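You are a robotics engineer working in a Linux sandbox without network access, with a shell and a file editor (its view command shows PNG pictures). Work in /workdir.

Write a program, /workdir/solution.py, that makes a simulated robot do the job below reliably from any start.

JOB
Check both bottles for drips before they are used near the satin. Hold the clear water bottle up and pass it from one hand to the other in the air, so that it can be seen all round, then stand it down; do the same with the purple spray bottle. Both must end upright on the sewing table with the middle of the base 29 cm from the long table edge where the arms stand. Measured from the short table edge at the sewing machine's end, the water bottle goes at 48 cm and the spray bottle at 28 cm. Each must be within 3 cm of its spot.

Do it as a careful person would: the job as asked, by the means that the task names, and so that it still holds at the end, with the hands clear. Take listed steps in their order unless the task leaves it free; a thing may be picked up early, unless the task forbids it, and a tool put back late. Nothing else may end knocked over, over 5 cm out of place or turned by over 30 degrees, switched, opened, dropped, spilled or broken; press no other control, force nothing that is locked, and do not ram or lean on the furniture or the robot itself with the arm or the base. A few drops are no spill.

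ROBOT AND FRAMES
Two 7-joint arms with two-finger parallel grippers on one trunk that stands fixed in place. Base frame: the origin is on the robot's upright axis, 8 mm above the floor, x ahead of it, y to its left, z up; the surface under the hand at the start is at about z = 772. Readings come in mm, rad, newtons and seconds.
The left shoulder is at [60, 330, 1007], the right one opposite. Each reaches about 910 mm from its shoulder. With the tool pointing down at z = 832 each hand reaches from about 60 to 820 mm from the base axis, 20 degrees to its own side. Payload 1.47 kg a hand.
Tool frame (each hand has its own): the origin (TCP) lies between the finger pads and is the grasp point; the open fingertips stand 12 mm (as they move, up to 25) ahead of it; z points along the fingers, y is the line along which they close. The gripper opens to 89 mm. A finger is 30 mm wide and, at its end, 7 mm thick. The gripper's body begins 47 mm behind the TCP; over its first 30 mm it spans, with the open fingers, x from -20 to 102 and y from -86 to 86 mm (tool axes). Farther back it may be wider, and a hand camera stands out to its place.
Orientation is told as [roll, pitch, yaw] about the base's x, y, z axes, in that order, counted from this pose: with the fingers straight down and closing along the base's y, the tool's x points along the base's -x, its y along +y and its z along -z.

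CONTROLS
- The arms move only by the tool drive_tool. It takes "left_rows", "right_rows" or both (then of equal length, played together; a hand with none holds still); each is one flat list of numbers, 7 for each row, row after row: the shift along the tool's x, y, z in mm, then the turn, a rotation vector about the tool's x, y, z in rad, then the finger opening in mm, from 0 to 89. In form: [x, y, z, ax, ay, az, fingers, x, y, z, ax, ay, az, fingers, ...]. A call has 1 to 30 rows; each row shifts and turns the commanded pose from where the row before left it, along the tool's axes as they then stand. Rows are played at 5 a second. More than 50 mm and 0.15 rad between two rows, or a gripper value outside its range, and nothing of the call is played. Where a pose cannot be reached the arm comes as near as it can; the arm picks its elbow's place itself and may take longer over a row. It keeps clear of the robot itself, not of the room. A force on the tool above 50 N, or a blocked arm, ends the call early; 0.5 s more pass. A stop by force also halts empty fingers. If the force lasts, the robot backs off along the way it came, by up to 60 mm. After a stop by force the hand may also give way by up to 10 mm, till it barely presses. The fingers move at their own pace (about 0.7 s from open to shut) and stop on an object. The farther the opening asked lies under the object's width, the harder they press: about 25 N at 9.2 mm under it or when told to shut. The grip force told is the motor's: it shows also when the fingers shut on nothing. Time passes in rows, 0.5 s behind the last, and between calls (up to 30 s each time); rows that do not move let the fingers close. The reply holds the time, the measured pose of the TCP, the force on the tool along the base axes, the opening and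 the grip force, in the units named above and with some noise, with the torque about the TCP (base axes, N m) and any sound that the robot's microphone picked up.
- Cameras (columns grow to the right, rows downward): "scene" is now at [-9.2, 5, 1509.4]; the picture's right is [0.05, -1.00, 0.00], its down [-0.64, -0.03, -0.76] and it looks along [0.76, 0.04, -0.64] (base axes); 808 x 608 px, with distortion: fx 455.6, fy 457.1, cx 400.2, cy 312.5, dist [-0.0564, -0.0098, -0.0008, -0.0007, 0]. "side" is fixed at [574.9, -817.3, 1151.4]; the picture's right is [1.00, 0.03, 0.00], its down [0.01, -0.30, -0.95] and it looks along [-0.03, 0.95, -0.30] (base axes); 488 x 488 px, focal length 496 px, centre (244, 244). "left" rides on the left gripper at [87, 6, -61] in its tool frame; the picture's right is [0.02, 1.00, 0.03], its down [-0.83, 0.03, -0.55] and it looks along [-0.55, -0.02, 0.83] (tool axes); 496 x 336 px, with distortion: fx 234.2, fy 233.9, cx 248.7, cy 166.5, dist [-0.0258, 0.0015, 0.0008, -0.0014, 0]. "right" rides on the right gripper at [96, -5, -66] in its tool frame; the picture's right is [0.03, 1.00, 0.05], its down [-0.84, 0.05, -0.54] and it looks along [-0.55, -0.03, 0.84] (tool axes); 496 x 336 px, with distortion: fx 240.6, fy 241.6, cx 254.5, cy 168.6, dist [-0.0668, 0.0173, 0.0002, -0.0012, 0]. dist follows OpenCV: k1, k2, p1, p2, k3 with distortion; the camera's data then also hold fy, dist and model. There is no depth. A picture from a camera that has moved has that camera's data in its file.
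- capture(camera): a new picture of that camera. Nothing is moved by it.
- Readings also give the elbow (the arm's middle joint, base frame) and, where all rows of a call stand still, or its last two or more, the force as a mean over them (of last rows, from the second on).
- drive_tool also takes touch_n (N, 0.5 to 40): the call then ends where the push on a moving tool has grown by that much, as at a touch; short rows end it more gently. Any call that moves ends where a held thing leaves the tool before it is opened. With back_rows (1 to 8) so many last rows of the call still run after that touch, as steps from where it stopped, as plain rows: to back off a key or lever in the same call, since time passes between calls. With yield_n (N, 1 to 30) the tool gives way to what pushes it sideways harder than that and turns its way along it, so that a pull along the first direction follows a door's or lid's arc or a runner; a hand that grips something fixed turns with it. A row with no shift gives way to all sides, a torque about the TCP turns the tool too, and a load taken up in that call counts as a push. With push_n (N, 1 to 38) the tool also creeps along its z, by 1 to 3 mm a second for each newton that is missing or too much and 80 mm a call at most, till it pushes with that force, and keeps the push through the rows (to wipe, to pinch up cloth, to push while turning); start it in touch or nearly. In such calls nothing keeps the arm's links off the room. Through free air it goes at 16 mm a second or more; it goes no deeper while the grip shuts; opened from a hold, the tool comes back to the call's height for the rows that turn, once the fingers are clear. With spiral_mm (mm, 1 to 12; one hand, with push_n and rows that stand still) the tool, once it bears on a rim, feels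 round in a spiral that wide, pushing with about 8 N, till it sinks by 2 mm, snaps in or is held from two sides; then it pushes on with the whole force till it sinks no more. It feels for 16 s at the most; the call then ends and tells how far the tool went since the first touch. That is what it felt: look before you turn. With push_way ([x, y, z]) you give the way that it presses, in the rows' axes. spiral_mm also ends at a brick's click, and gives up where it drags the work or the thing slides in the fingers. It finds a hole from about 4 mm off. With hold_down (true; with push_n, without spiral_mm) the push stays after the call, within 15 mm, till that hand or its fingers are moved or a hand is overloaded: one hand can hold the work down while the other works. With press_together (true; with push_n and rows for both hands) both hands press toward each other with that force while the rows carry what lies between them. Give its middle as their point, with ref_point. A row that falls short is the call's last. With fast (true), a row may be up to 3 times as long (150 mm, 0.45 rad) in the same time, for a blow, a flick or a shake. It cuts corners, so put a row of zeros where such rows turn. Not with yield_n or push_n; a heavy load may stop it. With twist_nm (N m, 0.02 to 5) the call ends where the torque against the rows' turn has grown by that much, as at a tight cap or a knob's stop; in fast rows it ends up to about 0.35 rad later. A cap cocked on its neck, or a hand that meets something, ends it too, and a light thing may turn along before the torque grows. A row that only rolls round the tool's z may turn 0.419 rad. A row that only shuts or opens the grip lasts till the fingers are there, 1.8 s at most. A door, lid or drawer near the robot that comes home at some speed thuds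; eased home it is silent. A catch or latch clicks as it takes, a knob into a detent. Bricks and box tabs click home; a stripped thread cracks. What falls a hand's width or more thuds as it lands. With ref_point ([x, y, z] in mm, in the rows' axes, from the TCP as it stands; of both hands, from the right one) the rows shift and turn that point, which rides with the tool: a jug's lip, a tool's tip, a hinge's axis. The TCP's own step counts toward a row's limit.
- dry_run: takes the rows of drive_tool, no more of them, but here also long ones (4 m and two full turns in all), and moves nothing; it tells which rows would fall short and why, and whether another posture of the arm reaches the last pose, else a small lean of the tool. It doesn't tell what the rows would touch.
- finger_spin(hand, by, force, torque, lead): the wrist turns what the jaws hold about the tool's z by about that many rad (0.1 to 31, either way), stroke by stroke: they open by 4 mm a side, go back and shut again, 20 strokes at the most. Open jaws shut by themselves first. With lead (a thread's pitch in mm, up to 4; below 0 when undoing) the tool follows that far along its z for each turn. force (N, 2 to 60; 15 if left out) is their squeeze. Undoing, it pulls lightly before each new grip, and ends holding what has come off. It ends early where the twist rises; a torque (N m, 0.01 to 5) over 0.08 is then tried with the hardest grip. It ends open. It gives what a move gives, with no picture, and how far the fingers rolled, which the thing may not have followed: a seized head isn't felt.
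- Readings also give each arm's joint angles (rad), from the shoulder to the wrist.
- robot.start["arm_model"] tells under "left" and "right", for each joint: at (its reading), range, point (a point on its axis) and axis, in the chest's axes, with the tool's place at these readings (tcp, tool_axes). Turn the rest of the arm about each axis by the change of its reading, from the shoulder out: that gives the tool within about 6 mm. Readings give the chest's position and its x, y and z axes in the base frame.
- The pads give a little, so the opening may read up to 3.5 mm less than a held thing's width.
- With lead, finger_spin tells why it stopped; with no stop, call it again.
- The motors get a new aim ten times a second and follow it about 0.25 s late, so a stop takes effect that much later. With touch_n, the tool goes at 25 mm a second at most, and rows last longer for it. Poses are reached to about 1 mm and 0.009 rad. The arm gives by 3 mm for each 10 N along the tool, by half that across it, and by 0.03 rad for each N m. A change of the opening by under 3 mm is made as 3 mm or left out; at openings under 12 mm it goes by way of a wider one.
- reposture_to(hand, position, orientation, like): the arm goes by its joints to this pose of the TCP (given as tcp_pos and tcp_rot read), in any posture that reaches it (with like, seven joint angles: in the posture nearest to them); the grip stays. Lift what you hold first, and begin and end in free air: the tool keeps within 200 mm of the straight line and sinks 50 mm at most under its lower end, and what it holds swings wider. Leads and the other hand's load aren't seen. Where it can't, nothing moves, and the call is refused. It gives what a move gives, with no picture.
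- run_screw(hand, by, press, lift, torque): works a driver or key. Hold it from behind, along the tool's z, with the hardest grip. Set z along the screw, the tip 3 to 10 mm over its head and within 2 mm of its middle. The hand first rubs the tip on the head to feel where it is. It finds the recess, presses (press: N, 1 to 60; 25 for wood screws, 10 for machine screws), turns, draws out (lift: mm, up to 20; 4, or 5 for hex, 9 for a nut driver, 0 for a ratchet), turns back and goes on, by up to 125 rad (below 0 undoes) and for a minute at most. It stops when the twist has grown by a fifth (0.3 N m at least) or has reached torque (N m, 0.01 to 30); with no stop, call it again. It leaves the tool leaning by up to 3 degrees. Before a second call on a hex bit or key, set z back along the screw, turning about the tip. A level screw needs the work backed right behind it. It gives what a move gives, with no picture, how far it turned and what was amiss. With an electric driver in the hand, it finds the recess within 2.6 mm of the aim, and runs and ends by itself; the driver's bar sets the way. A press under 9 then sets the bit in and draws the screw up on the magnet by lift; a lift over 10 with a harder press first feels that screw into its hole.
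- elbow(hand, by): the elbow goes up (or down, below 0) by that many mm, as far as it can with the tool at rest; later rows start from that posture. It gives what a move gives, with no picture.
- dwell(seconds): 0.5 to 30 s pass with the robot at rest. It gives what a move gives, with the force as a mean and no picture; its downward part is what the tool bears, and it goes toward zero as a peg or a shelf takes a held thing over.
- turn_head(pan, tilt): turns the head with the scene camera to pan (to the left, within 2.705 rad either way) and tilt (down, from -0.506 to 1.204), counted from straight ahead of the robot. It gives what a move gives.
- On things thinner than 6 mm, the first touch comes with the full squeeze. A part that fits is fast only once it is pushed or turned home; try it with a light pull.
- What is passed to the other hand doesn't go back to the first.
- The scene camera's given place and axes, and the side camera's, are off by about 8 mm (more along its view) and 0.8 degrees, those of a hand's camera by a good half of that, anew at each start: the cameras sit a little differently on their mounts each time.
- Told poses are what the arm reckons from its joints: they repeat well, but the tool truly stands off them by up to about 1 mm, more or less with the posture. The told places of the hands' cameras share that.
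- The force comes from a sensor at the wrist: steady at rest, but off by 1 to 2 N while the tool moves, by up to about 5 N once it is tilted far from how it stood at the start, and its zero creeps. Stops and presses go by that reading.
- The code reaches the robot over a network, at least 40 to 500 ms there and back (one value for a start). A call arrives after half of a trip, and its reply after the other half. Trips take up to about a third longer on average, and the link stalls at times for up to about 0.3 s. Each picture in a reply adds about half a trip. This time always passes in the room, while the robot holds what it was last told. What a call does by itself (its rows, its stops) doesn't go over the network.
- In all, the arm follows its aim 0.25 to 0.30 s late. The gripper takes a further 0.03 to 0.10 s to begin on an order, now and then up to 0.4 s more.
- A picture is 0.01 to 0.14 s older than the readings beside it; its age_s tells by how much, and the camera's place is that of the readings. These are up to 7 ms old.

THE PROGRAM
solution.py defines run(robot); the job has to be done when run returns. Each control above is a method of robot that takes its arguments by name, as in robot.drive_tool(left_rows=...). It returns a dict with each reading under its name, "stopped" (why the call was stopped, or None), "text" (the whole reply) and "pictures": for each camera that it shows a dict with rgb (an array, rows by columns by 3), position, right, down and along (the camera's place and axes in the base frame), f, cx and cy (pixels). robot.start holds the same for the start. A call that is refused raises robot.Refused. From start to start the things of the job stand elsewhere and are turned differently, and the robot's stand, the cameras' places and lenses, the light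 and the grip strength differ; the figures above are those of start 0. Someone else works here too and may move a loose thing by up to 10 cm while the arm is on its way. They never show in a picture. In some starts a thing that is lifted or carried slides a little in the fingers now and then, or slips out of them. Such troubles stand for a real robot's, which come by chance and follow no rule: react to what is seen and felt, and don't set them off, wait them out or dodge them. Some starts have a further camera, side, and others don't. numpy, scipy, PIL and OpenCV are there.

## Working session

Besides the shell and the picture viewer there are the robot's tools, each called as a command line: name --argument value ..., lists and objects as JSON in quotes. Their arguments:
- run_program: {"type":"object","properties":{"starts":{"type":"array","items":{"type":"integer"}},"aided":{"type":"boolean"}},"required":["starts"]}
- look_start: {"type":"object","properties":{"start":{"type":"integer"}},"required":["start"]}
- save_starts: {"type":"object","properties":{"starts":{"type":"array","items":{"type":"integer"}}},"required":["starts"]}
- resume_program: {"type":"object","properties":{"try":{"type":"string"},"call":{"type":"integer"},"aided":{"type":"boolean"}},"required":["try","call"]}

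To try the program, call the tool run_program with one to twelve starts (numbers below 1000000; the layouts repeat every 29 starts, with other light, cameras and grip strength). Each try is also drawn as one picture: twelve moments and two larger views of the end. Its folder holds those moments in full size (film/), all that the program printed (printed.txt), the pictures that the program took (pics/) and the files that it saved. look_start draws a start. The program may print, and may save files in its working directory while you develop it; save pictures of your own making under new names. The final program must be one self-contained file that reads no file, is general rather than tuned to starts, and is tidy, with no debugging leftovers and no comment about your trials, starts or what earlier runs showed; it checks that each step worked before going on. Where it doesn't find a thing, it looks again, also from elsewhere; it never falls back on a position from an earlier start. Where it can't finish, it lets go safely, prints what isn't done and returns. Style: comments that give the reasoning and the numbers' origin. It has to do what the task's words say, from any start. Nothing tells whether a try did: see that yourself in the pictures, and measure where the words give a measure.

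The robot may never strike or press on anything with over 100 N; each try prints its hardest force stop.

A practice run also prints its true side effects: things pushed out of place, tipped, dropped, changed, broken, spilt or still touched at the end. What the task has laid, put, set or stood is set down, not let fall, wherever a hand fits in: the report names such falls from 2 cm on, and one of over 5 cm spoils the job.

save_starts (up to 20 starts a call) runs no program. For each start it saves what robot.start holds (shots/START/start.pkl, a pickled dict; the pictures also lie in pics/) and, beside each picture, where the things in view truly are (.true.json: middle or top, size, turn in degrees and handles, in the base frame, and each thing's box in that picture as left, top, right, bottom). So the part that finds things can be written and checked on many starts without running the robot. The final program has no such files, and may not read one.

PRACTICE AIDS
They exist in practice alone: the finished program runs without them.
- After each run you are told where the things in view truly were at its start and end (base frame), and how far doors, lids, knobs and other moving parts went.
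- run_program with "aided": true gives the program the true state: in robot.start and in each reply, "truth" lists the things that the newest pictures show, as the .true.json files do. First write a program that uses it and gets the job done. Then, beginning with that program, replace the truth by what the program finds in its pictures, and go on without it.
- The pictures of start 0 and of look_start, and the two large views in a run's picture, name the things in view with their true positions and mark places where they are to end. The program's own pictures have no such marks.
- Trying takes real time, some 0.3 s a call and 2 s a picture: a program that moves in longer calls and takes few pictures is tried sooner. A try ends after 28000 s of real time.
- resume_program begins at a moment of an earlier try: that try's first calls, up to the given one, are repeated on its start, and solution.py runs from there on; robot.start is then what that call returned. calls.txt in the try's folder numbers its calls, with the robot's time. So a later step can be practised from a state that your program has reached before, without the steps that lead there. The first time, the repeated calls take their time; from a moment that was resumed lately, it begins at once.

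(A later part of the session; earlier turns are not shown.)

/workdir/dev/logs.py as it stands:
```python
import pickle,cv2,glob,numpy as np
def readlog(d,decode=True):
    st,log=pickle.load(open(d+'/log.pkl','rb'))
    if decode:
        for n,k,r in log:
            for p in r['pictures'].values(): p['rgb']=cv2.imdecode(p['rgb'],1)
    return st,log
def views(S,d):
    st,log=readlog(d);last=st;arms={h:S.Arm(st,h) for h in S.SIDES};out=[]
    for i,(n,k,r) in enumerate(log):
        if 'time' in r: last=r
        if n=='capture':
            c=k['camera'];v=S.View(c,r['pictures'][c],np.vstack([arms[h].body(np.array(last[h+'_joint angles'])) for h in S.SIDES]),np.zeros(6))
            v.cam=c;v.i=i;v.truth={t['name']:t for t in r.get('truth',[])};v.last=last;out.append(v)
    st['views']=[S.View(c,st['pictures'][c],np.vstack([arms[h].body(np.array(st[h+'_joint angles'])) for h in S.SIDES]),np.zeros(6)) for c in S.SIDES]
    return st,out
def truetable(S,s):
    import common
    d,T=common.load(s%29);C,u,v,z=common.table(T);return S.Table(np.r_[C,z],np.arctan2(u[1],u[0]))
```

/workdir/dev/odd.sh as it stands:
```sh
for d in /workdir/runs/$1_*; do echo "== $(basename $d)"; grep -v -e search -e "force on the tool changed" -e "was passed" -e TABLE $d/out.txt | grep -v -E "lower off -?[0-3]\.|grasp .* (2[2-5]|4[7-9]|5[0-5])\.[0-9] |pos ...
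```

run_program --starts '[2023,2024,2025,2026,2027,2028,2029,2030]' --aided true

```text
start 2023: the program ran to its end; ended at 322 s after 159 calls; force stops 0; side effects: none; picture: runs/023_start2023/film.png
truly, at the start (base frame, mm): water bottle middle [805.0, 39.0, 880.0], turned 92.0 degrees; table behind the tape measure top [562.0, -57.0, 778.0], turned 92.0 degrees; small spray bottle middle [299.0, 155.0, 890.0], turned 92.0 degrees; small spray bottle trigger middle [300.0, 124.0, 958.0], turned to -0.0 degrees (shut 0.0, open 20.0); upper satin facing middle [602.0, 225.0, 779.0], its own corners [[669.0, 146.0, 779.0], [662.0, 308.0, 779.0], [535.0, 303.0, 779.0], [541.0, 142.0, 779.0]], 100% lying open; lower satin facing middle [602.0, 223.0, 779.0], its own corners [[675.0, 141.0, 779.0], [668.0, 311.0, 779.0], [529.0, 305.0, 779.0], [536.0, 136.0, 779.0]], 100% lying open; lid middle [805.0, 39.0, 977.0], turned 92.0 degrees; dark trimming middle [760.0, 37.0, 779.0], its own corners [[768.0, 26.0, 779.0], [761.0, 53.0, 779.0], [750.0, 41.0, 779.0], [750.0, 29.0, 779.0]], 100% lying open; glitter trimming middle [809.0, 96.0, 780.0], its own corners [[821.0, 68.0, 779.0], [839.0, 109.0, 779.0], [783.0, 115.0, 779.0], [782.0, 86.0, 779.0]], 100% lying open
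truly, at the end (base frame, mm): water bottle middle [553.0, -154.0, 880.0], turned 88.0 degrees; table behind the tape measure top [562.0, -57.0, 778.0], turned 92.0 degrees; small spray bottle middle [554.0, 42.0, 890.0], turned 172.0 degrees; lid middle [553.0, -154.0, 977.0], turned 88.0 degrees; small spray bottle trigger middle [584.0, 37.0, 958.0], turned to -0.0 degrees (shut 0.0, open 20.0)
truly, parts that move: small spray bottle trigger turns from 0 (shut) to 20 (open) degrees: -0 at the start, -0 to -0 on the way, -0 at the end; presser foot lever turns from 0 (shut) to 50 (open) degrees: 0 at the start, 0 to 0 on the way, 0 at the end

start 2024: the program ran to its end; ended at 271 s after 137 calls; force stops 0; side effects: none; picture: runs/023_start2024/film.png
truly, at the start (base frame, mm): water bottle middle [818.0, 66.0, 876.0], turned 88.0 degrees; table behind the tape measure top [568.0, -12.0, 775.0], turned 88.0 degrees; small spray bottle middle [515.0, 229.0, 893.0], turned 88.0 degrees; small spray bottle trigger middle [514.0, 197.0, 964.0], turned to -0.0 degrees (shut 0.0, open 20.0); tape measure middle [760.0, -64.0, 780.0], its own corners [[948.0, -321.0, 778.0], [835.0, 21.0, 775.0], [833.0, 22.0, 794.0], [936.0, -335.0, 776.0]], 79% lying open; glitter sleeve piece middle [739.0, -424.0, 777.0], its own corners [[867.0, -691.0, 778.0], [857.0, -469.0, 776.0], [605.0, -243.0, 776.0], [588.0, -397.0, 778.0]], 100% lying open; lid middle [818.0, 66.0, 973.0], turned 88.0 degrees; black crepe offcut middle [614.0, -507.0, 775.0], its own corners [[721.0, -505.0, 776.0], [696.0, -442.0, 775.0], [576.0, -401.0, 775.0], [530.0, -635.0, 775.0]], 100% lying open; upper satin facing middle [628.0, 267.0, 776.0], its own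 corners [[690.0, 184.0, 776.0], [694.0, 346.0, 776.0], [567.0, 350.0, 776.0], [562.0, 188.0, 776.0]], 100% lying open; lower satin facing middle [628.0, 265.0, 775.0], its own corners [[695.0, 178.0, 775.0], [700.0, 348.0, 775.0], [561.0, 352.0, 775.0], [556.0, 183.0, 775.0]], 100% lying open; glitter edged snippet middle [790.0, -345.0, 775.0], its own corners [[793.0, -375.0, 775.0], [817.0, -336.0, 775.0], [765.0, -336.0, 775.0], [774.0, -367.0, 775.0]], 100% lying open
truly, at the end (base frame, mm): water bottle middle [553.0, -108.0, 876.0], turned 159.0 degrees; table behind the tape measure top [568.0, -12.0, 775.0], turned 88.0 degrees; small spray bottle middle [570.0, 96.0, 893.0], turned 179.0 degrees; lid middle [553.0, -108.0, 973.0], turned 159.0 degrees; small spray bottle trigger middle [602.0, 96.0, 964.0], turned to -0.0 degrees (shut 0.0, open 20.0)
truly, parts that move: small spray bottle trigger turns from 0 (shut) to 20 (open) degrees: -0 at the start, -0 to -0 on the way, -0 at the end; presser foot slides from 0 (shut) to 8 (open) mm: 0 at the start, 0 to 0 on the way, 0 at the end

start 2025: the program ran to its end; ended at 279 s after 137 calls; force stops 0; side effects: none; picture: runs/023_start2025/film.png
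truly, at the start (base frame, mm): water bottle middle [785.0, 101.0, 880.0], turned 92.0 degrees; table behind the tape measure top [541.0, 5.0, 779.0], turned 92.0 degrees; small spray bottle middle [383.0, 143.0, 887.0], turned 92.0 degrees; small spray bottle trigger middle [384.0, 114.0, 953.0], turned to -0.0 degrees (shut 0.0, open 20.0); upper satin facing middle [582.0, 287.0, 779.0], its own corners [[649.0, 209.0, 779.0], [642.0, 371.0, 779.0], [514.0, 366.0, 779.0], [521.0, 204.0, 779.0]], 100% lying open; lower satin facing middle [582.0, 286.0, 779.0], its own corners [[654.0, 203.0, 779.0], [648.0, 373.0, 779.0], [509.0, 368.0, 779.0], [515.0, 198.0, 779.0]], 100% lying open; lid middle [785.0, 101.0, 977.0], turned 92.0 degrees; tape measure middle [737.0, -33.0, 784.0], its own corners [[941.0, -276.0, 782.0], [806.0, 57.0, 779.0], [803.0, 57.0, 798.0], [931.0, -292.0, 780.0]], 79% lying open; dark trimming middle [739.0, 99.0, 779.0], its own corners [[747.0, 88.0, 779.0], [740.0, 115.0, 779.0], [729.0, 104.0, 779.0], [729.0, 91.0, 779.0]], 100% lying open
truly, at the end (base frame, mm): water bottle middle [533.0, -94.0, 880.0], turned 67.0 degrees; table behind the tape measure top [541.0, 5.0, 779.0], turned 92.0 degrees; small spray bottle middle [521.0, 97.0, 887.0], turned 106.0 degrees; lid middle [533.0, -94.0, 977.0], turned 67.0 degrees; small spray bottle trigger middle [530.0, 68.0, 953.0], turned to -0.0 degrees (shut 0.0, open 20.0); upper satin facing middle [582.0, 287.0, 779.0], its own corners [[649.0, 209.0, 779.0], [642.0, 371.0, 779.0], [514.0, 366.0, 779.0], [521.0, 204.0, 779.0]], 100% lying open; lower satin facing middle [582.0, 286.0, 779.0], its own corners [[654.0, 203.0, 779.0], [648.0, 373.0, 779.0], [509.0, 368.0, 779.0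], [515.0, 198.0, 779.0]], 100% lying open
truly, parts that move: small spray bottle trigger turns from 0 (shut) to 20 (open) degrees: -0 at the start, -0 to -0 on the way, -0 at the end; presser foot slides from 0 (shut) to 8 (open) mm: 0 at the start, 0 to 0 on the way, 0 at the end; presser foot lever turns from 0 (shut) to 50 (open) degrees: 0 at the start, 0 to 0 on the way, 0 at the end

start 2026: the program ran to its end; ended at 272 s after 154 calls; force stops 0; side effects: none; picture: runs/023_start2026/film.png
truly, at the start (base frame, mm): water bottle middle [842.0, 96.0, 880.0], turned 90.0 degrees; table behind the tape measure top [594.0, 11.0, 779.0], turned 90.0 degrees; small spray bottle middle [513.0, 109.0, 888.0], turned 90.0 degrees; small spray bottle trigger middle [513.0, 79.0, 954.0], turned to -0.0 degrees (shut 0.0, open 20.0)
truly, at the end (base frame, mm): water bottle middle [581.0, -88.0, 880.0], turned 74.0 degrees; table behind the tape measure top [594.0, 11.0, 779.0], turned 90.0 degrees; small spray bottle middle [582.0, 105.0, 888.0], turned 90.0 degrees; lid middle [581.0, -88.0, 977.0], turned 74.0 degrees; small spray bottle trigger middle [581.0, 76.0, 954.0], turned to -0.0 degrees (shut 0.0, open 20.0)
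truly, parts that move: small spray bottle trigger turns from 0 (shut) to 20 (open) degrees: -0 at the start, -0 to -0 on the way, -0 at the end; presser foot lever turns from 0 (shut) to 50 (open) degrees: 0 at the start, 0 to 0 on the way, 0 at the end

start 2027: the program ran to its end; ended at 243 s after 131 calls; force stops 0; side effects: none; picture: runs/023_start2027/film.png
truly, at the start (base frame, mm): water bottle middle [789.0, 134.0, 884.0], turned 94.0 degrees; table behind the tape measure top [549.0, 31.0, 783.0], turned 94.0 degrees; small spray bottle middle [480.0, 226.0, 892.0], turned 94.0 degrees; small spray bottle trigger middle [482.0, 196.0, 959.0], turned to -0.0 degrees (shut 0.0, open 20.0); lid middle [789.0, 134.0, 981.0], turned 94.0 degrees; tape measure middle [746.0, -1.0, 788.0], its own corners [[959.0, -237.0, 786.0], [812.0, 91.0, 783.0], [810.0, 92.0, 802.0], [949.0, -253.0, 784.0]], 79% lying open; dark trimming middle [744.0, 132.0, 783.0], its own corners [[752.0, 121.0, 783.0], [745.0, 147.0, 783.0], [734.0, 135.0, 783.0], [735.0, 123.0, 783.0]], 100% lying open; glitter edged snippet middle [805.0, -277.0, 783.0], its own corners [[811.0, -307.0, 783.0], [830.0, -265.0, 783.0], [779.0, -272.0, 783.0], [791.0, -301.0, 783.0]], 100% lying open; upper satin facing middle [580.0, 314.0, 784.0], its own corners [[650.0, 238.0, 784.0], [638.0, 399.0, 784.0], [510.0, 390.0, 784.0], [522.0, 229.0, 784.0]], 100% lying open; lower satin facing middle [581.0, 312.0, 783.0], its own corners [[656.0, 232.0, 783.0], [643.0, 402.0, 783.0], [505.0, 392.0, 783.0], [517.0, 223.0, 783.0]], 100% lying open; glitter sleeve piece middle [762.0, -361.0, 784.0], its own corners [[918.0, -614.0, 786.0], [885.0, -394.0, 784.0], [610.0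, -196.0, 784.0], [609.0, -350.0, 785.0]], 100% lying open; glitter trimming middle [791.0, 191.0, 784.0], its own corners [[804.0, 165.0, 783.0], [821.0, 206.0, 783.0], [764.0, 210.0, 783.0], [765.0, 181.0, 783.0]], 100% lying open
truly, at the end (base frame, mm): water bottle middle [543.0, -65.0, 884.0], turned 105.0 degrees; table behind the tape measure top [549.0, 31.0, 783.0], turned 94.0 degrees; small spray bottle middle [537.0, 122.0, 892.0], turned -180.0 degrees; lid middle [543.0, -65.0, 981.0], turned 105.0 degrees; small spray bottle trigger middle [567.0, 123.0, 959.0], turned to -0.0 degrees (shut 0.0, open 20.0); upper satin facing middle [580.0, 314.0, 784.0], its own corners [[650.0, 238.0, 784.0], [638.0, 399.0, 784.0], [510.0, 390.0, 784.0], [522.0, 229.0, 784.0]], 100% lying open; lower satin facing middle [581.0, 312.0, 783.0], its own corners [[656.0, 232.0, 783.0], [643.0, 402.0, 783.0], [505.0, 392.0, 783.0], [517.0, 223.0, 783.0]], 100% lying open
truly, parts that move: small spray bottle trigger turns from 0 (shut) to 20 (open) degrees: -0 at the start, -0 to -0 on the way, -0 at the end; presser foot lever turns from 0 (shut) to 50 (open) degrees: 0 at the start, 0 to 0 on the way, 0 at the end

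start 2028: the program ran to its end; ended at 259 s after 142 calls; force stops 0; side effects: none; picture: runs/023_start2028/film.png
truly, at the start (base frame, mm): water bottle middle [773.0, -4.0, 882.0], turned 90.0 degrees; table behind the tape measure top [526.0, -90.0, 780.0], turned 90.0 degrees; small spray bottle middle [481.0, 45.0, 895.0], turned 90.0 degrees; small spray bottle trigger middle [481.0, 13.0, 964.0], turned to -0.0 degrees (shut 0.0, open 20.0); upper satin facing middle [578.0, 190.0, 781.0], its own corners [[642.0, 109.0, 781.0], [641.0, 271.0, 781.0], [514.0, 271.0, 781.0], [514.0, 110.0, 781.0]], 100% lying open; lower satin facing middle [578.0, 188.0, 781.0], its own corners [[647.0, 103.0, 781.0], [647.0, 273.0, 781.0], [508.0, 274.0, 781.0], [508.0, 104.0, 781.0]], 100% lying open; lid middle [773.0, -4.0, 979.0], turned 90.0 degrees; tape measure middle [720.0, -136.0, 786.0], its own corners [[915.0, -387.0, 783.0], [793.0, -50.0, 781.0], [790.0, -49.0, 800.0], [903.0, -403.0, 782.0]], 79% lying open; dark trimming middle [728.0, -4.0, 781.0], its own corners [[735.0, -15.0, 781.0], [730.0, 12.0, 781.0], [718.0, 1.0, 781.0], [718.0, -12.0, 781.0]], 100% lying open; glitter trimming middle [779.0, 52.0, 782.0], its own corners [[790.0, 25.0, 781.0], [810.0, 64.0, 781.0], [754.0, 73.0, 781.0], [752.0, 44.0, 781.0]], 100% lying open
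truly, at the end (base frame, mm): water bottle middle [512.0, -187.0, 882.0], turned 56.0 degrees; table behind the tape measure top [526.0, -90.0, 780.0], turned 90.0 degrees; small spray bottle middle [501.0, 19.0, 895.0], turned -53.0 degrees; lid middle [512.0, -187.0, 979.0], turned 56.0 degrees; small spray bottle trigger middle [482.0, 44.0, 964.0], turned to -0.0 degrees (shut 0.0, open 20.0)
truly, parts that move: small spray bottle trigger turns from 0 (shut) to 20 (open) degrees: -0 at the start, -0 to -0 on the way, -0 at the end; handwheel turns from 0 (shut) to 360 (open) degrees: 0 at the start, 0 to 0 on the way, 0 at the end

start 2029: the program ran to its end; ended at 278 s after 139 calls; force stops 0; side effects: none; picture: runs/023_start2029/film.png
truly, at the start (base frame, mm): water bottle middle [741.0, 122.0, 883.0], turned 90.0 degrees; table behind the tape measure top [494.0, 35.0, 782.0], turned 90.0 degrees; small spray bottle middle [285.0, 152.0, 893.0], turned 90.0 degrees; small spray bottle trigger middle [285.0, 122.0, 961.0], turned to -0.0 degrees (shut 0.0, open 20.0); upper satin facing middle [545.0, 315.0, 783.0], its own corners [[609.0, 235.0, 783.0], [608.0, 397.0, 783.0], [480.0, 396.0, 783.0], [481.0, 234.0, 783.0]], 100% lying open; lower satin facing middle [545.0, 314.0, 782.0], its own corners [[615.0, 229.0, 782.0], [614.0, 399.0, 782.0], [474.0, 398.0, 782.0], [475.0, 229.0, 782.0]], 100% lying open; lid middle [741.0, 122.0, 980.0], turned 90.0 degrees; dark trimming middle [696.0, 122.0, 783.0], its own corners [[703.0, 111.0, 783.0], [698.0, 138.0, 783.0], [686.0, 127.0, 782.0], [686.0, 115.0, 783.0]], 100% lying open; glitter trimming middle [747.0, 179.0, 783.0], its own corners [[758.0, 151.0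, 782.0], [777.0, 191.0, 782.0], [721.0, 200.0, 783.0], [720.0, 170.0, 782.0]], 100% lying open; tape measure middle [689.0, -10.0, 787.0], its own corners [[886.0, -260.0, 785.0], [761.0, 77.0, 782.0], [759.0, 78.0, 801.0], [875.0, -275.0, 783.0]], 79% lying open; white paper slip middle [788.0, 277.0, 782.0], its own corners [[869.0, 232.0, 782.0], [855.0, 344.0, 782.0], [705.0, 333.0, 782.0], [726.0, 199.0, 785.0]], 100% lying open
truly, at the end (base frame, mm): water bottle middle [481.0, -64.0, 883.0], turned 110.0 degrees; table behind the tape measure top [494.0, 35.0, 782.0], turned 90.0 degrees; small spray bottle middle [488.0, 131.0, 893.0], turned 105.0 degrees; lid middle [481.0, -64.0, 980.0], turned 110.0 degrees; small spray bottle trigger middle [496.0, 101.0, 961.0], turned to -0.0 degrees (shut 0.0, open 20.0); upper satin facing middle [545.0, 315.0, 783.0], its own corners [[609.0, 235.0, 783.0], [608.0, 397.0, 783.0], [480.0, 396.0, 783.0], [481.0, 234.0, 783.0]], 100% lying open; lower satin facing middle [545.0, 314.0, 782.0], its own corners [[615.0, 229.0, 782.0], [614.0, 399.0, 782.0], [474.0, 398.0, 782.0], [475.0, 229.0, 782.0]], 100% lying open
truly, parts that move: small spray bottle trigger turns from 0 (shut) to 20 (open) degrees: -0 at the start, -0 to -0 on the way, -0 at the end; presser foot lever turns from 0 (shut) to 50 (open) degrees: 0 at the start, 0 to 0 on the way, 0 at the end

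start 2030: the program ran to its end; ended at 271 s after 140 calls; force stops 0; side effects: none; picture: runs/023_start2030/film.png
truly, at the start (base frame, mm): water bottle middle [830.0, -18.0, 873.0], turned 83.0 degrees; table behind the tape measure top [574.0, -75.0, 772.0], turned 83.0 degrees; small spray bottle middle [455.0, 199.0, 889.0], turned 83.0 degrees; small spray bottle trigger middle [451.0, 167.0, 959.0], turned to -0.0 degrees (shut 0.0, open 20.0); upper satin facing middle [658.0, 197.0, 773.0], its own corners [[712.0, 109.0, 773.0], [730.0, 270.0, 773.0], [604.0, 285.0, 773.0], [585.0, 124.0, 773.0]], 100% lying open; lower satin facing middle [658.0, 195.0, 772.0], its own corners [[717.0, 103.0, 772.0], [736.0, 272.0, 772.0], [598.0, 288.0, 772.0], [579.0, 119.0, 772.0]], 100% lying open; lid middle [830.0, -18.0, 970.0], turned 83.0 degrees; tape measure middle [762.0, -143.0, 777.0], its own corners [[927.0, -415.0, 775.0], [844.0, -65.0, 772.0], [842.0, -64.0, 791.0], [914.0, -429.0, 773.0]], 79% lying open
truly, at the end (base frame, mm): water bottle middle [549.0, -173.0, 873.0], turned -31.0 degrees; table behind the tape measure top [574.0, -75.0, 772.0], turned 83.0 degrees; small spray bottle middle [571.0, 20.0, 889.0], turned 114.0 degrees; lid middle [549.0, -173.0, 970.0], turned -31.0 degrees; small spray bottle trigger middle [584.0, -9.0, 959.0], turned to -0.0 degrees (shut 0.0, open 20.0)
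truly, parts that move: small spray bottle trigger turns from 0 (shut) to 20 (open) degrees: -0 at the start, -0 to -0 on the way, -0 at the end
```

```bash
cd /workdir/dev; sh odd.sh 023 | grep -v -e "plan_pass water" -e "heard: thud$" -e "TEST DROP"
```

```text
== 023_start2023
  lower off 5.2
PLAN t=130.2 plan_pass spray bottle [('right', 55, 100.0, (), 65), ('left', 61, 100.0, (), 8)] (([250., 180.]), 160) 4.7s
PLAN t=190.9 plan_stand spray bottle [('left', 17, 100.0, (0.4, 0.8), 0)] (([290., 280.]), 0) 2.0s
  grasp left spray bottle 32.3 33 21.0 [0.3 0.  0.4]
   [115 drive_tool t=237.4] stopped in row 10 (left hand): the held thing left the tool
With the spray bottle: the left hand stopped in row 10 (left hand): the held thing left the tool
  TRUE tilt at release [95]
   [119 drive_tool t=242.9] left hand out of reach, approached as far as the arm can: row 4 (row 4: the arm is stretched; short by 14.0 mm and 0.0 rad
   [120 drive_tool t=244.1] left hand out of reach, approached as far as the arm can: row 2 (row 2: the arm is stretched; short by 19.0 mm and 0.0 rad
PLAN t=251.3 plan_stand spray bottle [('left', 22, 100.0, (0.4, 0.8), 0)] (([290., 280.]), 0) 2.0s
  grasp left spray bottle 32.3 33 21.4 [-0.9 -0.5  0.2]
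  TRUE tilt in the air [10]
  regard left spray bottle [-0.   8.   3.3] [9.3 0.  0.1]
  TRUE tilt at release [1]
== 023_start2024
   posture off 0.63
   posture off 0.84
   posture off 0.5
PLAN t=136.7 plan_pass spray bottle [('left', 74, 100.0, (), 70), ('right', 41, 100.0, (), 8)] (([250., 180.]), 160) 3.4s
   [97 drive_tool t=192.7] left hand out of reach, approached as far as the arm can: row 5 (row 5: the arm is stretched; short by 10.0 mm and 0.0 rad)
PLAN t=200.2 plan_stand spray bottle [('left', 40, 100.0, (0.4, 0.8), 0)] (([290., 280.]), 0) 1.3s
  grasp left spray bottle 34.4 34 21.7 [-0.2  0.1  0.4]
  TRUE tilt in the air [11]
  regard left spray bottle [0.  5.4 4.8] [12.3  0.  -0. ]
  TRUE tilt at release [2]
== 023_start2025
PLAN t=137.2 plan_pass spray bottle [('right', 51, 100.0, (), 65), ('left', 61, 100.0, (), 8)] (([250., 280.]), 160) 4.4s
   [91 drive_tool t=185.4] right hand out of reach, approached as far as the arm can: row 3 (row 3: the arm is stretched; short by 6.0 mm and 0.0 rad)
PLAN t=191.4 plan_stand spray bottle [('left', 37, 100.0, (0.4, 0.8), 0)] (([290., 280.]), 0) 1.3s
  grasp left spray bottle 31.6 32 21.7 [ 0.2 -0.1 -0.2]
  TRUE tilt in the air [7]
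  regard left spray bottle [-0.  -5.7 -0.1] [-9.3 -0.   0. ]
  TRUE tilt at release [2]
== 023_start2026
PLAN t=108.0 plan_pass spray bottle [('right', 54, 100.0, (), 65), ('left', 61, 100.0, (), 8)] (([250., 280.]), 160) 4.3s
   [81 drive_tool t=142.7] heard: thud | stopped in row 8 (right hand): the held thing left the tool
With the spray bottle: the right hand stopped in row 8 (right hand): the held thing left the tool
   [85 drive_tool t=149.8] right hand out of reach, approached as far as the arm can: row 4 (row 4: the arm is stretched; short by 22.0 mm and 0.0 rad
PLAN t=155.1 plan_pass spray bottle [('right', 53, 100.0, (), 65), ('left', 61, 100.0, (), 8)] (([250., 280.]), 160) 1.9s
   [103 drive_tool t=186.6] stopped in row 6 (right hand): the held thing left the tool
With the spray bottle: the right hand stopped in row 6 (right hand): the held thing left the tool
PLAN t=198.8 plan_pass spray bottle [('right', 52, 100.0, (), 65), ('left', 61, 100.0, (), 8)] (([250., 280.]), 160) 1.9s
== 023_start2027
PLAN t=117.5 plan_pass spray bottle [('left', 57, 100.0, (), 70), ('right', 43, 100.0, (), 8)] (([250., 180.]), 160) 3.1s
PLAN t=174.7 plan_stand spray bottle [('left', 41, 100.0, (0.4, 0.8), 6)] (([290., 280.]), 0) 1.4s
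  grasp left spray bottle 31.9 31 28.4 [0.5 0.  0.6]
  TRUE tilt in the air [15]
  regard left spray bottle [-0.  -1.9  6.6] [13.2 -0.   0. ]
  lower off 4.0
  TRUE tilt at release [1]
== 023_start2028
PLAN t=129.5 plan_pass spray bottle [('right', 50, 100.0, (), 65), ('left', 61, 100.0, (), 8)] (([250., 180.]), 160) 4.9s
PLAN t=182.2 plan_stand spray bottle [('right', 20, 100.0, (0.4, 0.8), 0)] (([290., 280.]), 0) 1.2s
  grasp right spray bottle 33.1 33 27.4 [-0.4  0.3  0.7]
  TRUE tilt in the air [19]
  regard right spray bottle [0.  5.9 4.8] [20. -0. -0.]
  TRUE tilt at release [2]
== 023_start2029
PLAN t=134.8 plan_pass spray bottle [('right', 57, 100.0, (), 65), ('left', 60, 100.0, (), 8)] (([250., 280.]), 160) 4.8s
PLAN t=190.8 plan_stand spray bottle [('right', 22, 100.0, (0.4, 0.8), 0)] (([290., 280.]), 0) 2.3s
  TRUE tilt in the air [1]
  TRUE tilt at release [1]
== 023_start2030
PLAN t=133.3 plan_pass spray bottle [('right', 40, 100.0, (), 65), ('left', 61, 100.0, (), 8)] (([250., 280.]), 160) 4.3s
PLAN t=191.1 plan_stand spray bottle [('left', 11, 100.0, (0.4, 0.8), -15)] (([290., 280.]), 0) 2.4s
  grasp left spray bottle 34.5 35 27.6 [-0.1 -0.5  1.2]
  TRUE tilt in the air [6]
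  regard left spray bottle [ 0.  -7.3  5.5] [-8.  0.  0.]
  lower off -7.4
  TRUE tilt at release [2]
```

```bash
cd /workdir/dev; cut -c1-140 ../runs/023_start2024/out.txt | head -22; python - <<'E'
from logs import *
np.set_printoptions(precision=2,suppress=True,linewidth=200)
st,log=readlog('../runs/023_start2024',False)
for i,(n,k,r) in enumerate(log[:80]):
    if n=='reposture_to':
        q=np.array(r[k['hand']+'_joint angles']);e=np.abs(q-k['like']).max()
        if e>.1: print(i+1,k['hand'],np.array(k['like']),q,r[k['hand']+'_tcp_pos'],r[k['hand']+'_elbow'])
E
```

```text
TABLE 277.0 379.3 779.2 -0.030743298226522137
  search spray bottle 3 2.44/0.00 [516.4 237.5 779.2] [-89.9   0. ] 0.996 1.2s
  search spray bottle 3 1.82/0.00 [542.  293.7 862.7] [ -7.7 129.7] 1.000 3.1s
  search water bottle 3 1.25/0.26 [816.6  66.9 779.2] [0. 0.] 1.000 1.8s
PLAN t=39.2 plan_pass water bottle [('right', 57, 100.0, (), 15), ('left', 37, 100.0, (), 15)] (array([250., 480.]), 160) 6.5s
  search water bottle 3 1.04/0.23 [817.4  66.6 779.2] [0. 0.] 1.000 1.8s
  search spray bottle 3 1.57/0.01 [517.3 238.1 779.2] [-85.7   0. ] 0.989 1.2s
  search water bottle 3 0.93/0.28 [816.2  66.2 779.2] [0. 0.] 1.000 1.9s
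  search spray bottle 3 1.58/0.00 [518.5 238.6 779.2] [-82.4   0. ] 0.977 1.3s
  grasp right water bottle 55.2 59 15.0 [-0.2 -1.5  2.4]
   posture off 0.18
   posture off 0.39
   posture off 0.63
   posture off 0.84
  grasp left water bottle 54.4 59 16.5 [-0.1  0.4 -0.9]
   [68 drive_tool t=124.7] stopped in row 12 (left hand): the force on the tool changed by as much as was asked; the commanded pose now lies
  lower off 0.2
   posture off 0.5
   posture off 0.38
  search spray bottle 3 2.44/0.00 [516.6 237.5 779.2] [-91.1   0. ] 0.996 1.2s
  search spray bottle 3 1.81/0.00 [542.5 293.6 861.9] [ -8.4 129.1] 0.996 3.8s
  search water bottle 3 1.22/0.28 [ 551.5 -107.9  779.2] [0. 0.] 1.000 1.8s
31 right [ 0.31  0.04 -0.43  1.98  1.63  1.15 -1.89] [ 0.19  0.03 -0.32  1.98  1.62  1.15 -1.89] [643.9, -205.7, 1158.5] [122.0, -334.7, 1298.0]
44 left [-0.64  0.07  0.34  1.9   0.96  1.74 -1.94] [-0.47  0.07  0.15  1.89  0.97  1.75 -1.94] [497.6, 250.0, 1092.5] [129.0, 355.0, 1296.0]
46 left [-1.11  0.89  1.69  1.39  0.9   1.61 -1.89] [-1.07  0.57  1.3   1.36  1.26  1.87 -2.01] [484.4, 194.3, 1386.4] [185.9, 454.8, 1246.1]
47 left [-1.34  1.3   2.37  1.13  0.87  1.55 -1.87] [-1.56  0.95  1.83  1.1   1.49  1.91 -1.99] [305.9, 538.8, 1566.0] [111.9, 560.1, 1189.1]
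48 left [-1.18  1.22  2.17  1.62  0.72  0.81 -1.7 ] [-1.49  0.56  1.71  1.56  1.56  1.42 -1.95] [522.6, 233.1, 1482.3] [124.0, 474.1, 1259.0]
73 left [-1.59  1.2   2.06  2.4   0.15  0.49 -1.1 ] [-1.74  0.95  2.12  2.36  0.65  0.61 -1.46] [481.9, 137.0, 1175.6] [65.9, 556.1, 1201.0]
74 left [-2.24  1.24  2.12  2.25  0.12  1.19 -1.19] [-2.5   0.88  2.15  2.23  0.5   1.31 -1.52] [408.5, 375.6, 1171.2] [-80.1, 490.0, 1216.1]
```

```bash
cd /workdir && ls . src dev runs | head -150 && wc -l src/*.py
```

```text
.:
dev
pics
runs
shots
solution.py
src
start0

dev:
aided.py
avg.py
b.sh
cal.pkl
common.py
ev.py
exp1.py
kin.py
knock.py
knock2.py
lib0.py
logs.py
logwrap.py
mk.py
odd.sh
ov.py
passed.py
prof.py
rd.py
replay.py
sheet.py
src_015
sub.py
summ.py
t0.py
t1.py
t2.py
t3.py
t4.py
t5.py
tcal.py
tfind.py
thp.py
tlook.py
tneck.py
tneck2.py
tneck3.py
tplan.py
trace.py
treach.py
treg.py
treg2.py
treg3.py
tset.py
ttab.py
twat.py
twl.py

runs:
003_start0
004_start0
005_start1
005_start10
005_start11
005_start12
005_start2
005_start3
005_start4
005_start5
005_start6
005_start7
005_start8
005_start9
006_start1
006_start11
006_start8
007_start13
007_start14
007_start15
007_start16
007_start17
007_start18
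007_start19
007_start20
007_start21
007_start22
008_start12
008_start24
008_start4
008_start9
009_start4
010_start12
011_start129
011_start23
011_start231
011_start25
011_start26
011_start27
011_start28
011_start332
011_start433
011_start534
011_start635
011_start736
012_start736
013_start736
014_start1044
014_start1045
014_start1046
014_start1047
014_start1048
014_start1049
014_start1050
014_start1051
014_start1052
014_start1053
014_start25
014_start736
015_start2011
015_start2012
015_start2013
015_start2014
015_start2015
015_start2016
015_start2017
015_start2018
015_start2019
015_start2020
015_start2021
015_start2022
016_start2015
017_start2021
018_start2021
019_start2021
020_start2015
021_start1046
022_start2015
023_start2023
023_start2024
023_start2025
023_start2026
023_start2027
023_start2028
023_start2029
023_start2030

src:
00_doc.py
10_geometry.py
20_arm.py
    7 src/00_doc.py
  137 src/10_geometry.py
  149 src/20_arm.py
  195 src/25_views.py
  286 src/30_bottles.py
  134 src/40_plan.py
   90 src/60_robot.py
  360 src/70_job.py
 1358 total
```

```bash
cd /workdir && cat src/00_doc.py src/10_geometry.py src/20_arm.py
```

```text
"""Pass the water bottle, then the spray bottle, from hand to hand and stand each on its spot.

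The robot measures the table's edges, and then works in rounds: it looks where both bottles
are, does the first thing that is still lacking, and takes its hands out of the way again. So
a bottle that was moved, slipped out or ended off its spot is simply taken up in the next round.
Lengths are in mm; a pose is a 4 x 4 matrix, in the base frame unless another is named.
"""
import itertools
import warnings
from collections import namedtuple
from contextlib import suppress
from functools import cached_property

import cv2
import numpy as np
from scipy.optimize import least_squares
from scipy.spatial.transform import Rotation

SIDES = ("left", "right")
CAMERAS = ("scene", *SIDES)
OTHER = {"left": "right", "right": "left"}
UP = np.array([0.0, 0.0, 1.0])
TOOL_DOWN = np.diag([-1.0, 1.0, -1.0])  # the tool's axes at roll = pitch = yaw = 0
OPEN = 89.0
# From the long and the short edge: beyond stand the spools and the machine, and the reach ends.
WORKING_PART = (720.0, 900.0)


class Trouble(Exception):
    """A step did not work; the text says what was seen or felt."""


# ----------------------------------------------------------------- geometry

def pose(position, axes=np.eye(3)):
    out = np.eye(4)
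    out[:3, :3], out[:3, 3] = axes, position
    return out


def upright(position, yaw):
    return pose(position, Rotation.from_rotvec(UP * yaw).as_matrix())


def aim(heading, pitch):
    """Tool axes for fingers that point along a heading and dip by a pitch (degrees).

    The fingers close along a level line, and the camera is on top.
    """
    h, p = np.radians([heading, pitch])
    z = np.array([np.cos(h) * np.cos(p), np.sin(h) * np.cos(p), -np.sin(p)])
    x = np.array([np.cos(h) * np.sin(p), np.sin(h) * np.sin(p), np.cos(p)])
    return np.column_stack([x, np.cross(z, x), z])


def shifted(poses, by):
    out = np.array(poses)
    out[..., :3, 3] += by
    return out


def spread(axes, positions):
    return shifted(np.tile(pose(0, axes), (len(positions), 1, 1)), positions)


def scaled(poses, scales):
    out = np.array(poses)
    out[:, :3, :3] *= np.reshape(scales, (-1, 1, 1))
    return out


def backed(poses, distance):
    """Tool poses drawn back along the fingers."""
    return shifted(poses, -distance * poses[..., :3, 2])


def placed(poses, points):
    """Points (n, 3) or balls (n, 4; the last is the radius) of a frame, in the base frame."""
    out = np.broadcast_to(points, poses.shape[:-2] + points.shape).astype(float)
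    out[..., :3] = points[:, :3] @ np.swapaxes(poses[..., :3, :3], -1, -2) + poses[..., None, :3, 3]
    return out


def unit(vectors):
    return vectors / np.maximum(np.linalg.norm(vectors, axis=-1, keepdims=True), 1e-9)


def difference(start, end):
    """Shift and rotation vector (base axes) that lead from start to end."""
    turn = end[..., :3, :3] @ np.swapaxes(start[..., :3, :3], -1, -2)
    return end[..., :3, 3] - start[..., :3, 3], Rotation.from_matrix(turn).as_rotvec()


def between(start, end, step_mm, step_rad, eased=False):
    """Poses along the straight way from start (left out) to end."""
    shift, turn = difference(start, end)
    steps = max(np.linalg.norm(shift, axis=-1).max() / step_mm,
                np.linalg.norm(turn, axis=-1).max() / step_rad)
    count = int(steps * (np.pi / 2 if eased else 1)) + 1  # a cosine ramp peaks at pi/2 its mean
    out = []
    for share in np.arange(1, count + 1) / count:
        share = (1 - np.cos(np.pi * share)) / 2 if eased else share
        step = shifted(start, share * shift)
        step[..., :3, :3] = Rotation.from_rotvec(share * turn).as_matrix() @ start[..., :3, :3]
        out.append(step)
    return out


def gap_between(balls, others):
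    """Smallest gap between two sets of balls, (..., n, 4) and (..., m, 4)."""
    a, b = balls[..., :3], others[..., :3]
    squared = ((a * a).sum(-1)[..., :, None] + (b * b).sum(-1)[..., None, :]
               - 2 * a @ np.swapaxes(b, -1, -2))
    gaps = np.sqrt(np.maximum(squared, 0)) - balls[..., :, None, 3] - others[..., None, :, 3]
    return gaps.min(axis=(-1, -2), initial=np.inf)


class Table(namedtuple("Table", "corner yaw")):
    """The table top, by its corner at the sewing machine's end of the robot's edge."""

    @property
    def height(self):
        return self.corner[2]

    @property
    def axes(self):
        """Rows: away from the long edge, and away from the short edge."""
        c, s = np.cos(self.yaw), np.sin(self.yaw)
        return np.array([[c, s, 0.0], [s, -c, 0.0]])

    def point(self, distances):
        return self.corner + np.asarray(distances, float) @ self.axes

    def distances(self, points):
        return (points - self.corner) @ self.axes.T

    def grid(self, along, across, heading=0.0):
        """Points on the part of the top where the arms work, in steps along and across a heading."""
        steps = np.meshgrid(np.arange(-1200, 1200, along), np.arange(-1200, 1200, across))
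        points = Table(self.corner, heading).point(np.stack(steps, -1).reshape(-1, 2))
        distances = self.distances(points)
        return points[((distances > 0) & (distances < WORKING_PART)).all(1)]


# ------------------------------------------------------------- the arm model

# The robot does not keep its links off the room, so the program does: the hand and arm are
# covered with balls (x, y, z, radius), sized from the gripper's data and pictures of the robot.
FINGER_BALLS = np.array([(0, side * y, z, r) for side in (1, -1)
                         for y, z, r in ((49, 0, 16), (52, -28, 16), (66, -62, 20))], float)
HAND_BALLS = np.array([
    (0, 0, -70, 24), (0, 30, -72, 26), (0, -30, -72, 26), (0, 15, -108, 38), (0, -15, -108, 38),
    (0, 0, -160, 48),                       # flange
    (92, 0, -76, 22), (60, 0, -100, 12),    # camera and its rod
    (-50, 0, -106, 20)], float)             # box under the hand
WRIST_BALLS = np.array([(0, 0, -200, 48), (0, 0, -245, 52)], float)
TRUNK_BALLS = np.array([(-50, 0, z, 70) for z in range(800, 1600, 100)], float)
NO_BALLS = np.zeros((0, 4))


class Arm:
    """Kinematics of one arm, for many postures (n, 7) at once."""

    def __init__(self, start, side):
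        model = start["arm_model"][side]
        self.side = side
        self.chest = pose(start["chest position"], np.transpose(start["chest axes"]))
        self.tool = pose(model["tcp"], Rotation.from_matrix(np.transpose(model["tool_axes"])).as_matrix())
        self.at = np.array(model["at"])
        self.low, self.high = np.transpose(model["range"])
        self.points = np.array(model["point"])
        self.axes = unit(np.array(model["axis"]))
        self.mirror = 1.0 if side == "left" else -1.0
        self.rng = np.random.default_rng(0)  # a second search tries other postures than the first

    def frames(self, joints):
        """The tool's pose, and a point and the direction of each joint's axis."""
        frame = np.tile(self.chest, (len(joints), 1, 1))
        points, axes = [], []
        for point, axis, angle in zip(self.points, self.axes, (joints - self.at).T):
            points.append(frame[:, :3, :3] @ point + frame[:, :3, 3])
            axes.append(frame[:, :3, :3] @ axis)
            turn = np.tile(np.eye(4), (len(joints), 1, 1))
            turn[:, :3, :3] = Rotation.from_rotvec(angle[:, None] * axis).as_matrix()
            turn[:, :3, 3] = point - turn[:, :3, :3] @ point
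            frame = frame @ turn
        return frame @ self.tool, np.stack(points, 1), np.stack(axes, 1)

    def reach(self, joints, goals, rounds):
        """Least joint motion toward the goals, which is also how drive_tool moves the arm.

        Gives the postures and their miss in mm (a radian counts as the hand's 250 mm length).
        """
        for done in range(rounds + 1):
            tool, points, axes = self.frames(joints)
            shift, turn = difference(tool, goals)
            miss = np.hstack([shift, 250 * turn])
            if done == rounds:
                return joints, np.linalg.norm(miss, axis=1)
            columns = np.concatenate([np.cross(axes, tool[:, None, :3, 3] - points), 250 * axes], 2)
            damped = np.swapaxes(columns, 1, 2) @ columns + 25 * np.eye(6)
            step = (columns @ np.linalg.solve(damped, miss[..., None]))[..., 0]
            joints = joints + step / np.maximum(1, np.abs(step).max(1, keepdims=True) / 0.5)

    def postures(self, goals, tries=40):
        """Postures with the elbow up or out that reach the goals, and each one's goal number."""
        seeds = self.rng.uniform((-1.2, -0.7, -1.4, 0.6, -2.9, -1.2, -2.9),
                                 (1.5, 1.4, 1.4, 2.6, 2.9, 2.2, 2.9), (len(goals) * tries, 7))
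        number = np.repeat(np.arange(len(goals)), tries)
        joints, miss = self.reach(seeds, goals[number], 25)
        middle = (self.low + self.high) / 2
        joints = (joints - middle + np.pi) % (2 * np.pi) - np.pi + middle
        good = (miss < 1) & (self.play(joints) > 0) & (np.abs(joints[:, [0, 2]]).max(1) < 1.7)
        return joints[good], number[good]

    def play(self, joints):
        """Radians left to the nearest joint stop, less a reserve.

        Two more angles count as stops: at 0.4 rad the elbow is straight, and with the upper arm
        leaning back past 1.15 rad the robot turns to a posture of its own choice.
        """
        to_stop = np.minimum(joints - self.low, self.high - joints).min(-1)
        return np.min([to_stop, joints[..., 3] - 0.4, joints[..., 1] + 1.15], 0) - 0.12

    def balls(self, joints):
        """Balls round the hand and forearm, and round the upper arm and its post."""
        tool, points, axes = self.frames(joints)
        shoulder, upper, elbow, wrist = (points[:, k] for k in (0, 2, 3, 4))
        back = self.mirror * axes[:, 4]     # from the wrist up the forearm
        aside = self.mirror * axes[:, 5]    # the forearm bows out this way to hold the wrist

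        def stack(parts):
            return np.stack([np.column_stack([p, np.full(len(p), r)]) for p, r in parts], 1)

        # The forearm's radii hold 10 mm extra, since its place is only foreseen, not commanded.
        forearm = stack([(wrist + a * aside + b * back, r) for a, b, r in (
            (0, 0, 56), (55, 0, 56), (68, 60, 48), (45, 120, 52),
            (0, 180, 58), (0, 260, 58), (0, 340, 60))])
        # The elbow's and the shoulder's housings are drums along their joints' axes.
        inner = stack([(elbow + way * 55 * axes[:, 3], 62) for way in (1, -1)]
                      + [(shoulder + way * 80 * axes[:, 1], 72) for way in (1, 0, -1)]
                      + [((shoulder + upper) / 2, 62), (shoulder - 110 * UP, 65), (shoulder - 200 * UP, 65)])
        hand = placed(tool, np.vstack([FINGER_BALLS, HAND_BALLS, WRIST_BALLS]))
        return tool, hand, forearm, inner

    def body(self, posture):
        return np.concatenate(self.balls(posture[None])[1:], 1)[0]

    def room(self, joints, floor, obstacles, load=NO_BALLS):
        """How much room each posture leaves, in mm; below zero it may touch something.

        The table's height is known well, so a gap to it counts three times. 0.01 rad of
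        joint play counts as a millimetre. load: balls of a held thing, in the tool's frame.
        """
        tool, hand, forearm, inner = self.balls(joints)
        outer = np.concatenate([hand, forearm, inner[:, :2]], 1)
        return np.min([3 * ((outer[..., 2] - outer[..., 3]).min(1) - floor),
                       gap_between(np.concatenate([outer, placed(tool, load)], 1), obstacles),
                       gap_between(outer, TRUNK_BALLS),
                       gap_between(hand, inner),
                       100 * self.play(joints)], 0)

    def follow(self, joints, stages, floor, obstacles, load=NO_BALLS):
        """Foresee straight tool moves, stage by stage: the last postures and the least room on the way."""
        room = np.full(len(joints), np.inf)
        for goals in stages:
            for step in between(self.frames(joints)[0], goals, 30, 0.15):
                joints, miss = self.reach(joints, step, 2)
                room = np.minimum(room, np.where(miss < 2, self.room(joints, floor, obstacles, load), -99))
        return joints, room

    def route(self, start, end, floor, obstacles):
        """Postures that lead, by even joint motion, from start to end with room to spare."""
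        ends = self.room(np.array([start, end]), floor, obstacles)
        share = np.linspace(0, 1, 25)[1:, None, None]
        # 30 mm of room is asked for, but near an end only as much as that end has.
        wanted = np.minimum(30, np.r_[ends[0] + 60 * share[:, 0], ends[1] + 60 * (1 - share[:, 0])] - 5)
        best = None
        for scatter, count in ((0.0, 1), (0.3, 100), (0.7, 300)):
            via = (start + end) / 2 + scatter * self.rng.normal(size=(count, 7))
            path = np.concatenate([start + share * (via - start), via + share * (end - via)])
            room = self.room(path.reshape(-1, 7), floor, obstacles).reshape(-1, count)
            lack = np.maximum(0, wanted - room).max(0)
            k = np.argmin(lack + np.abs(via - start).sum(1) + np.abs(via - end).sum(1))
            if best is None or lack[k] < best[0]:
                best = lack[k], room[:, k].min(), [via[k], end] if scatter else [end]
            if best[0] < 5:
                break
        if best[1] < min(0, ends.min() - 5):
            raise Trouble("no clear way for the arm was found")
        return best[2]
```

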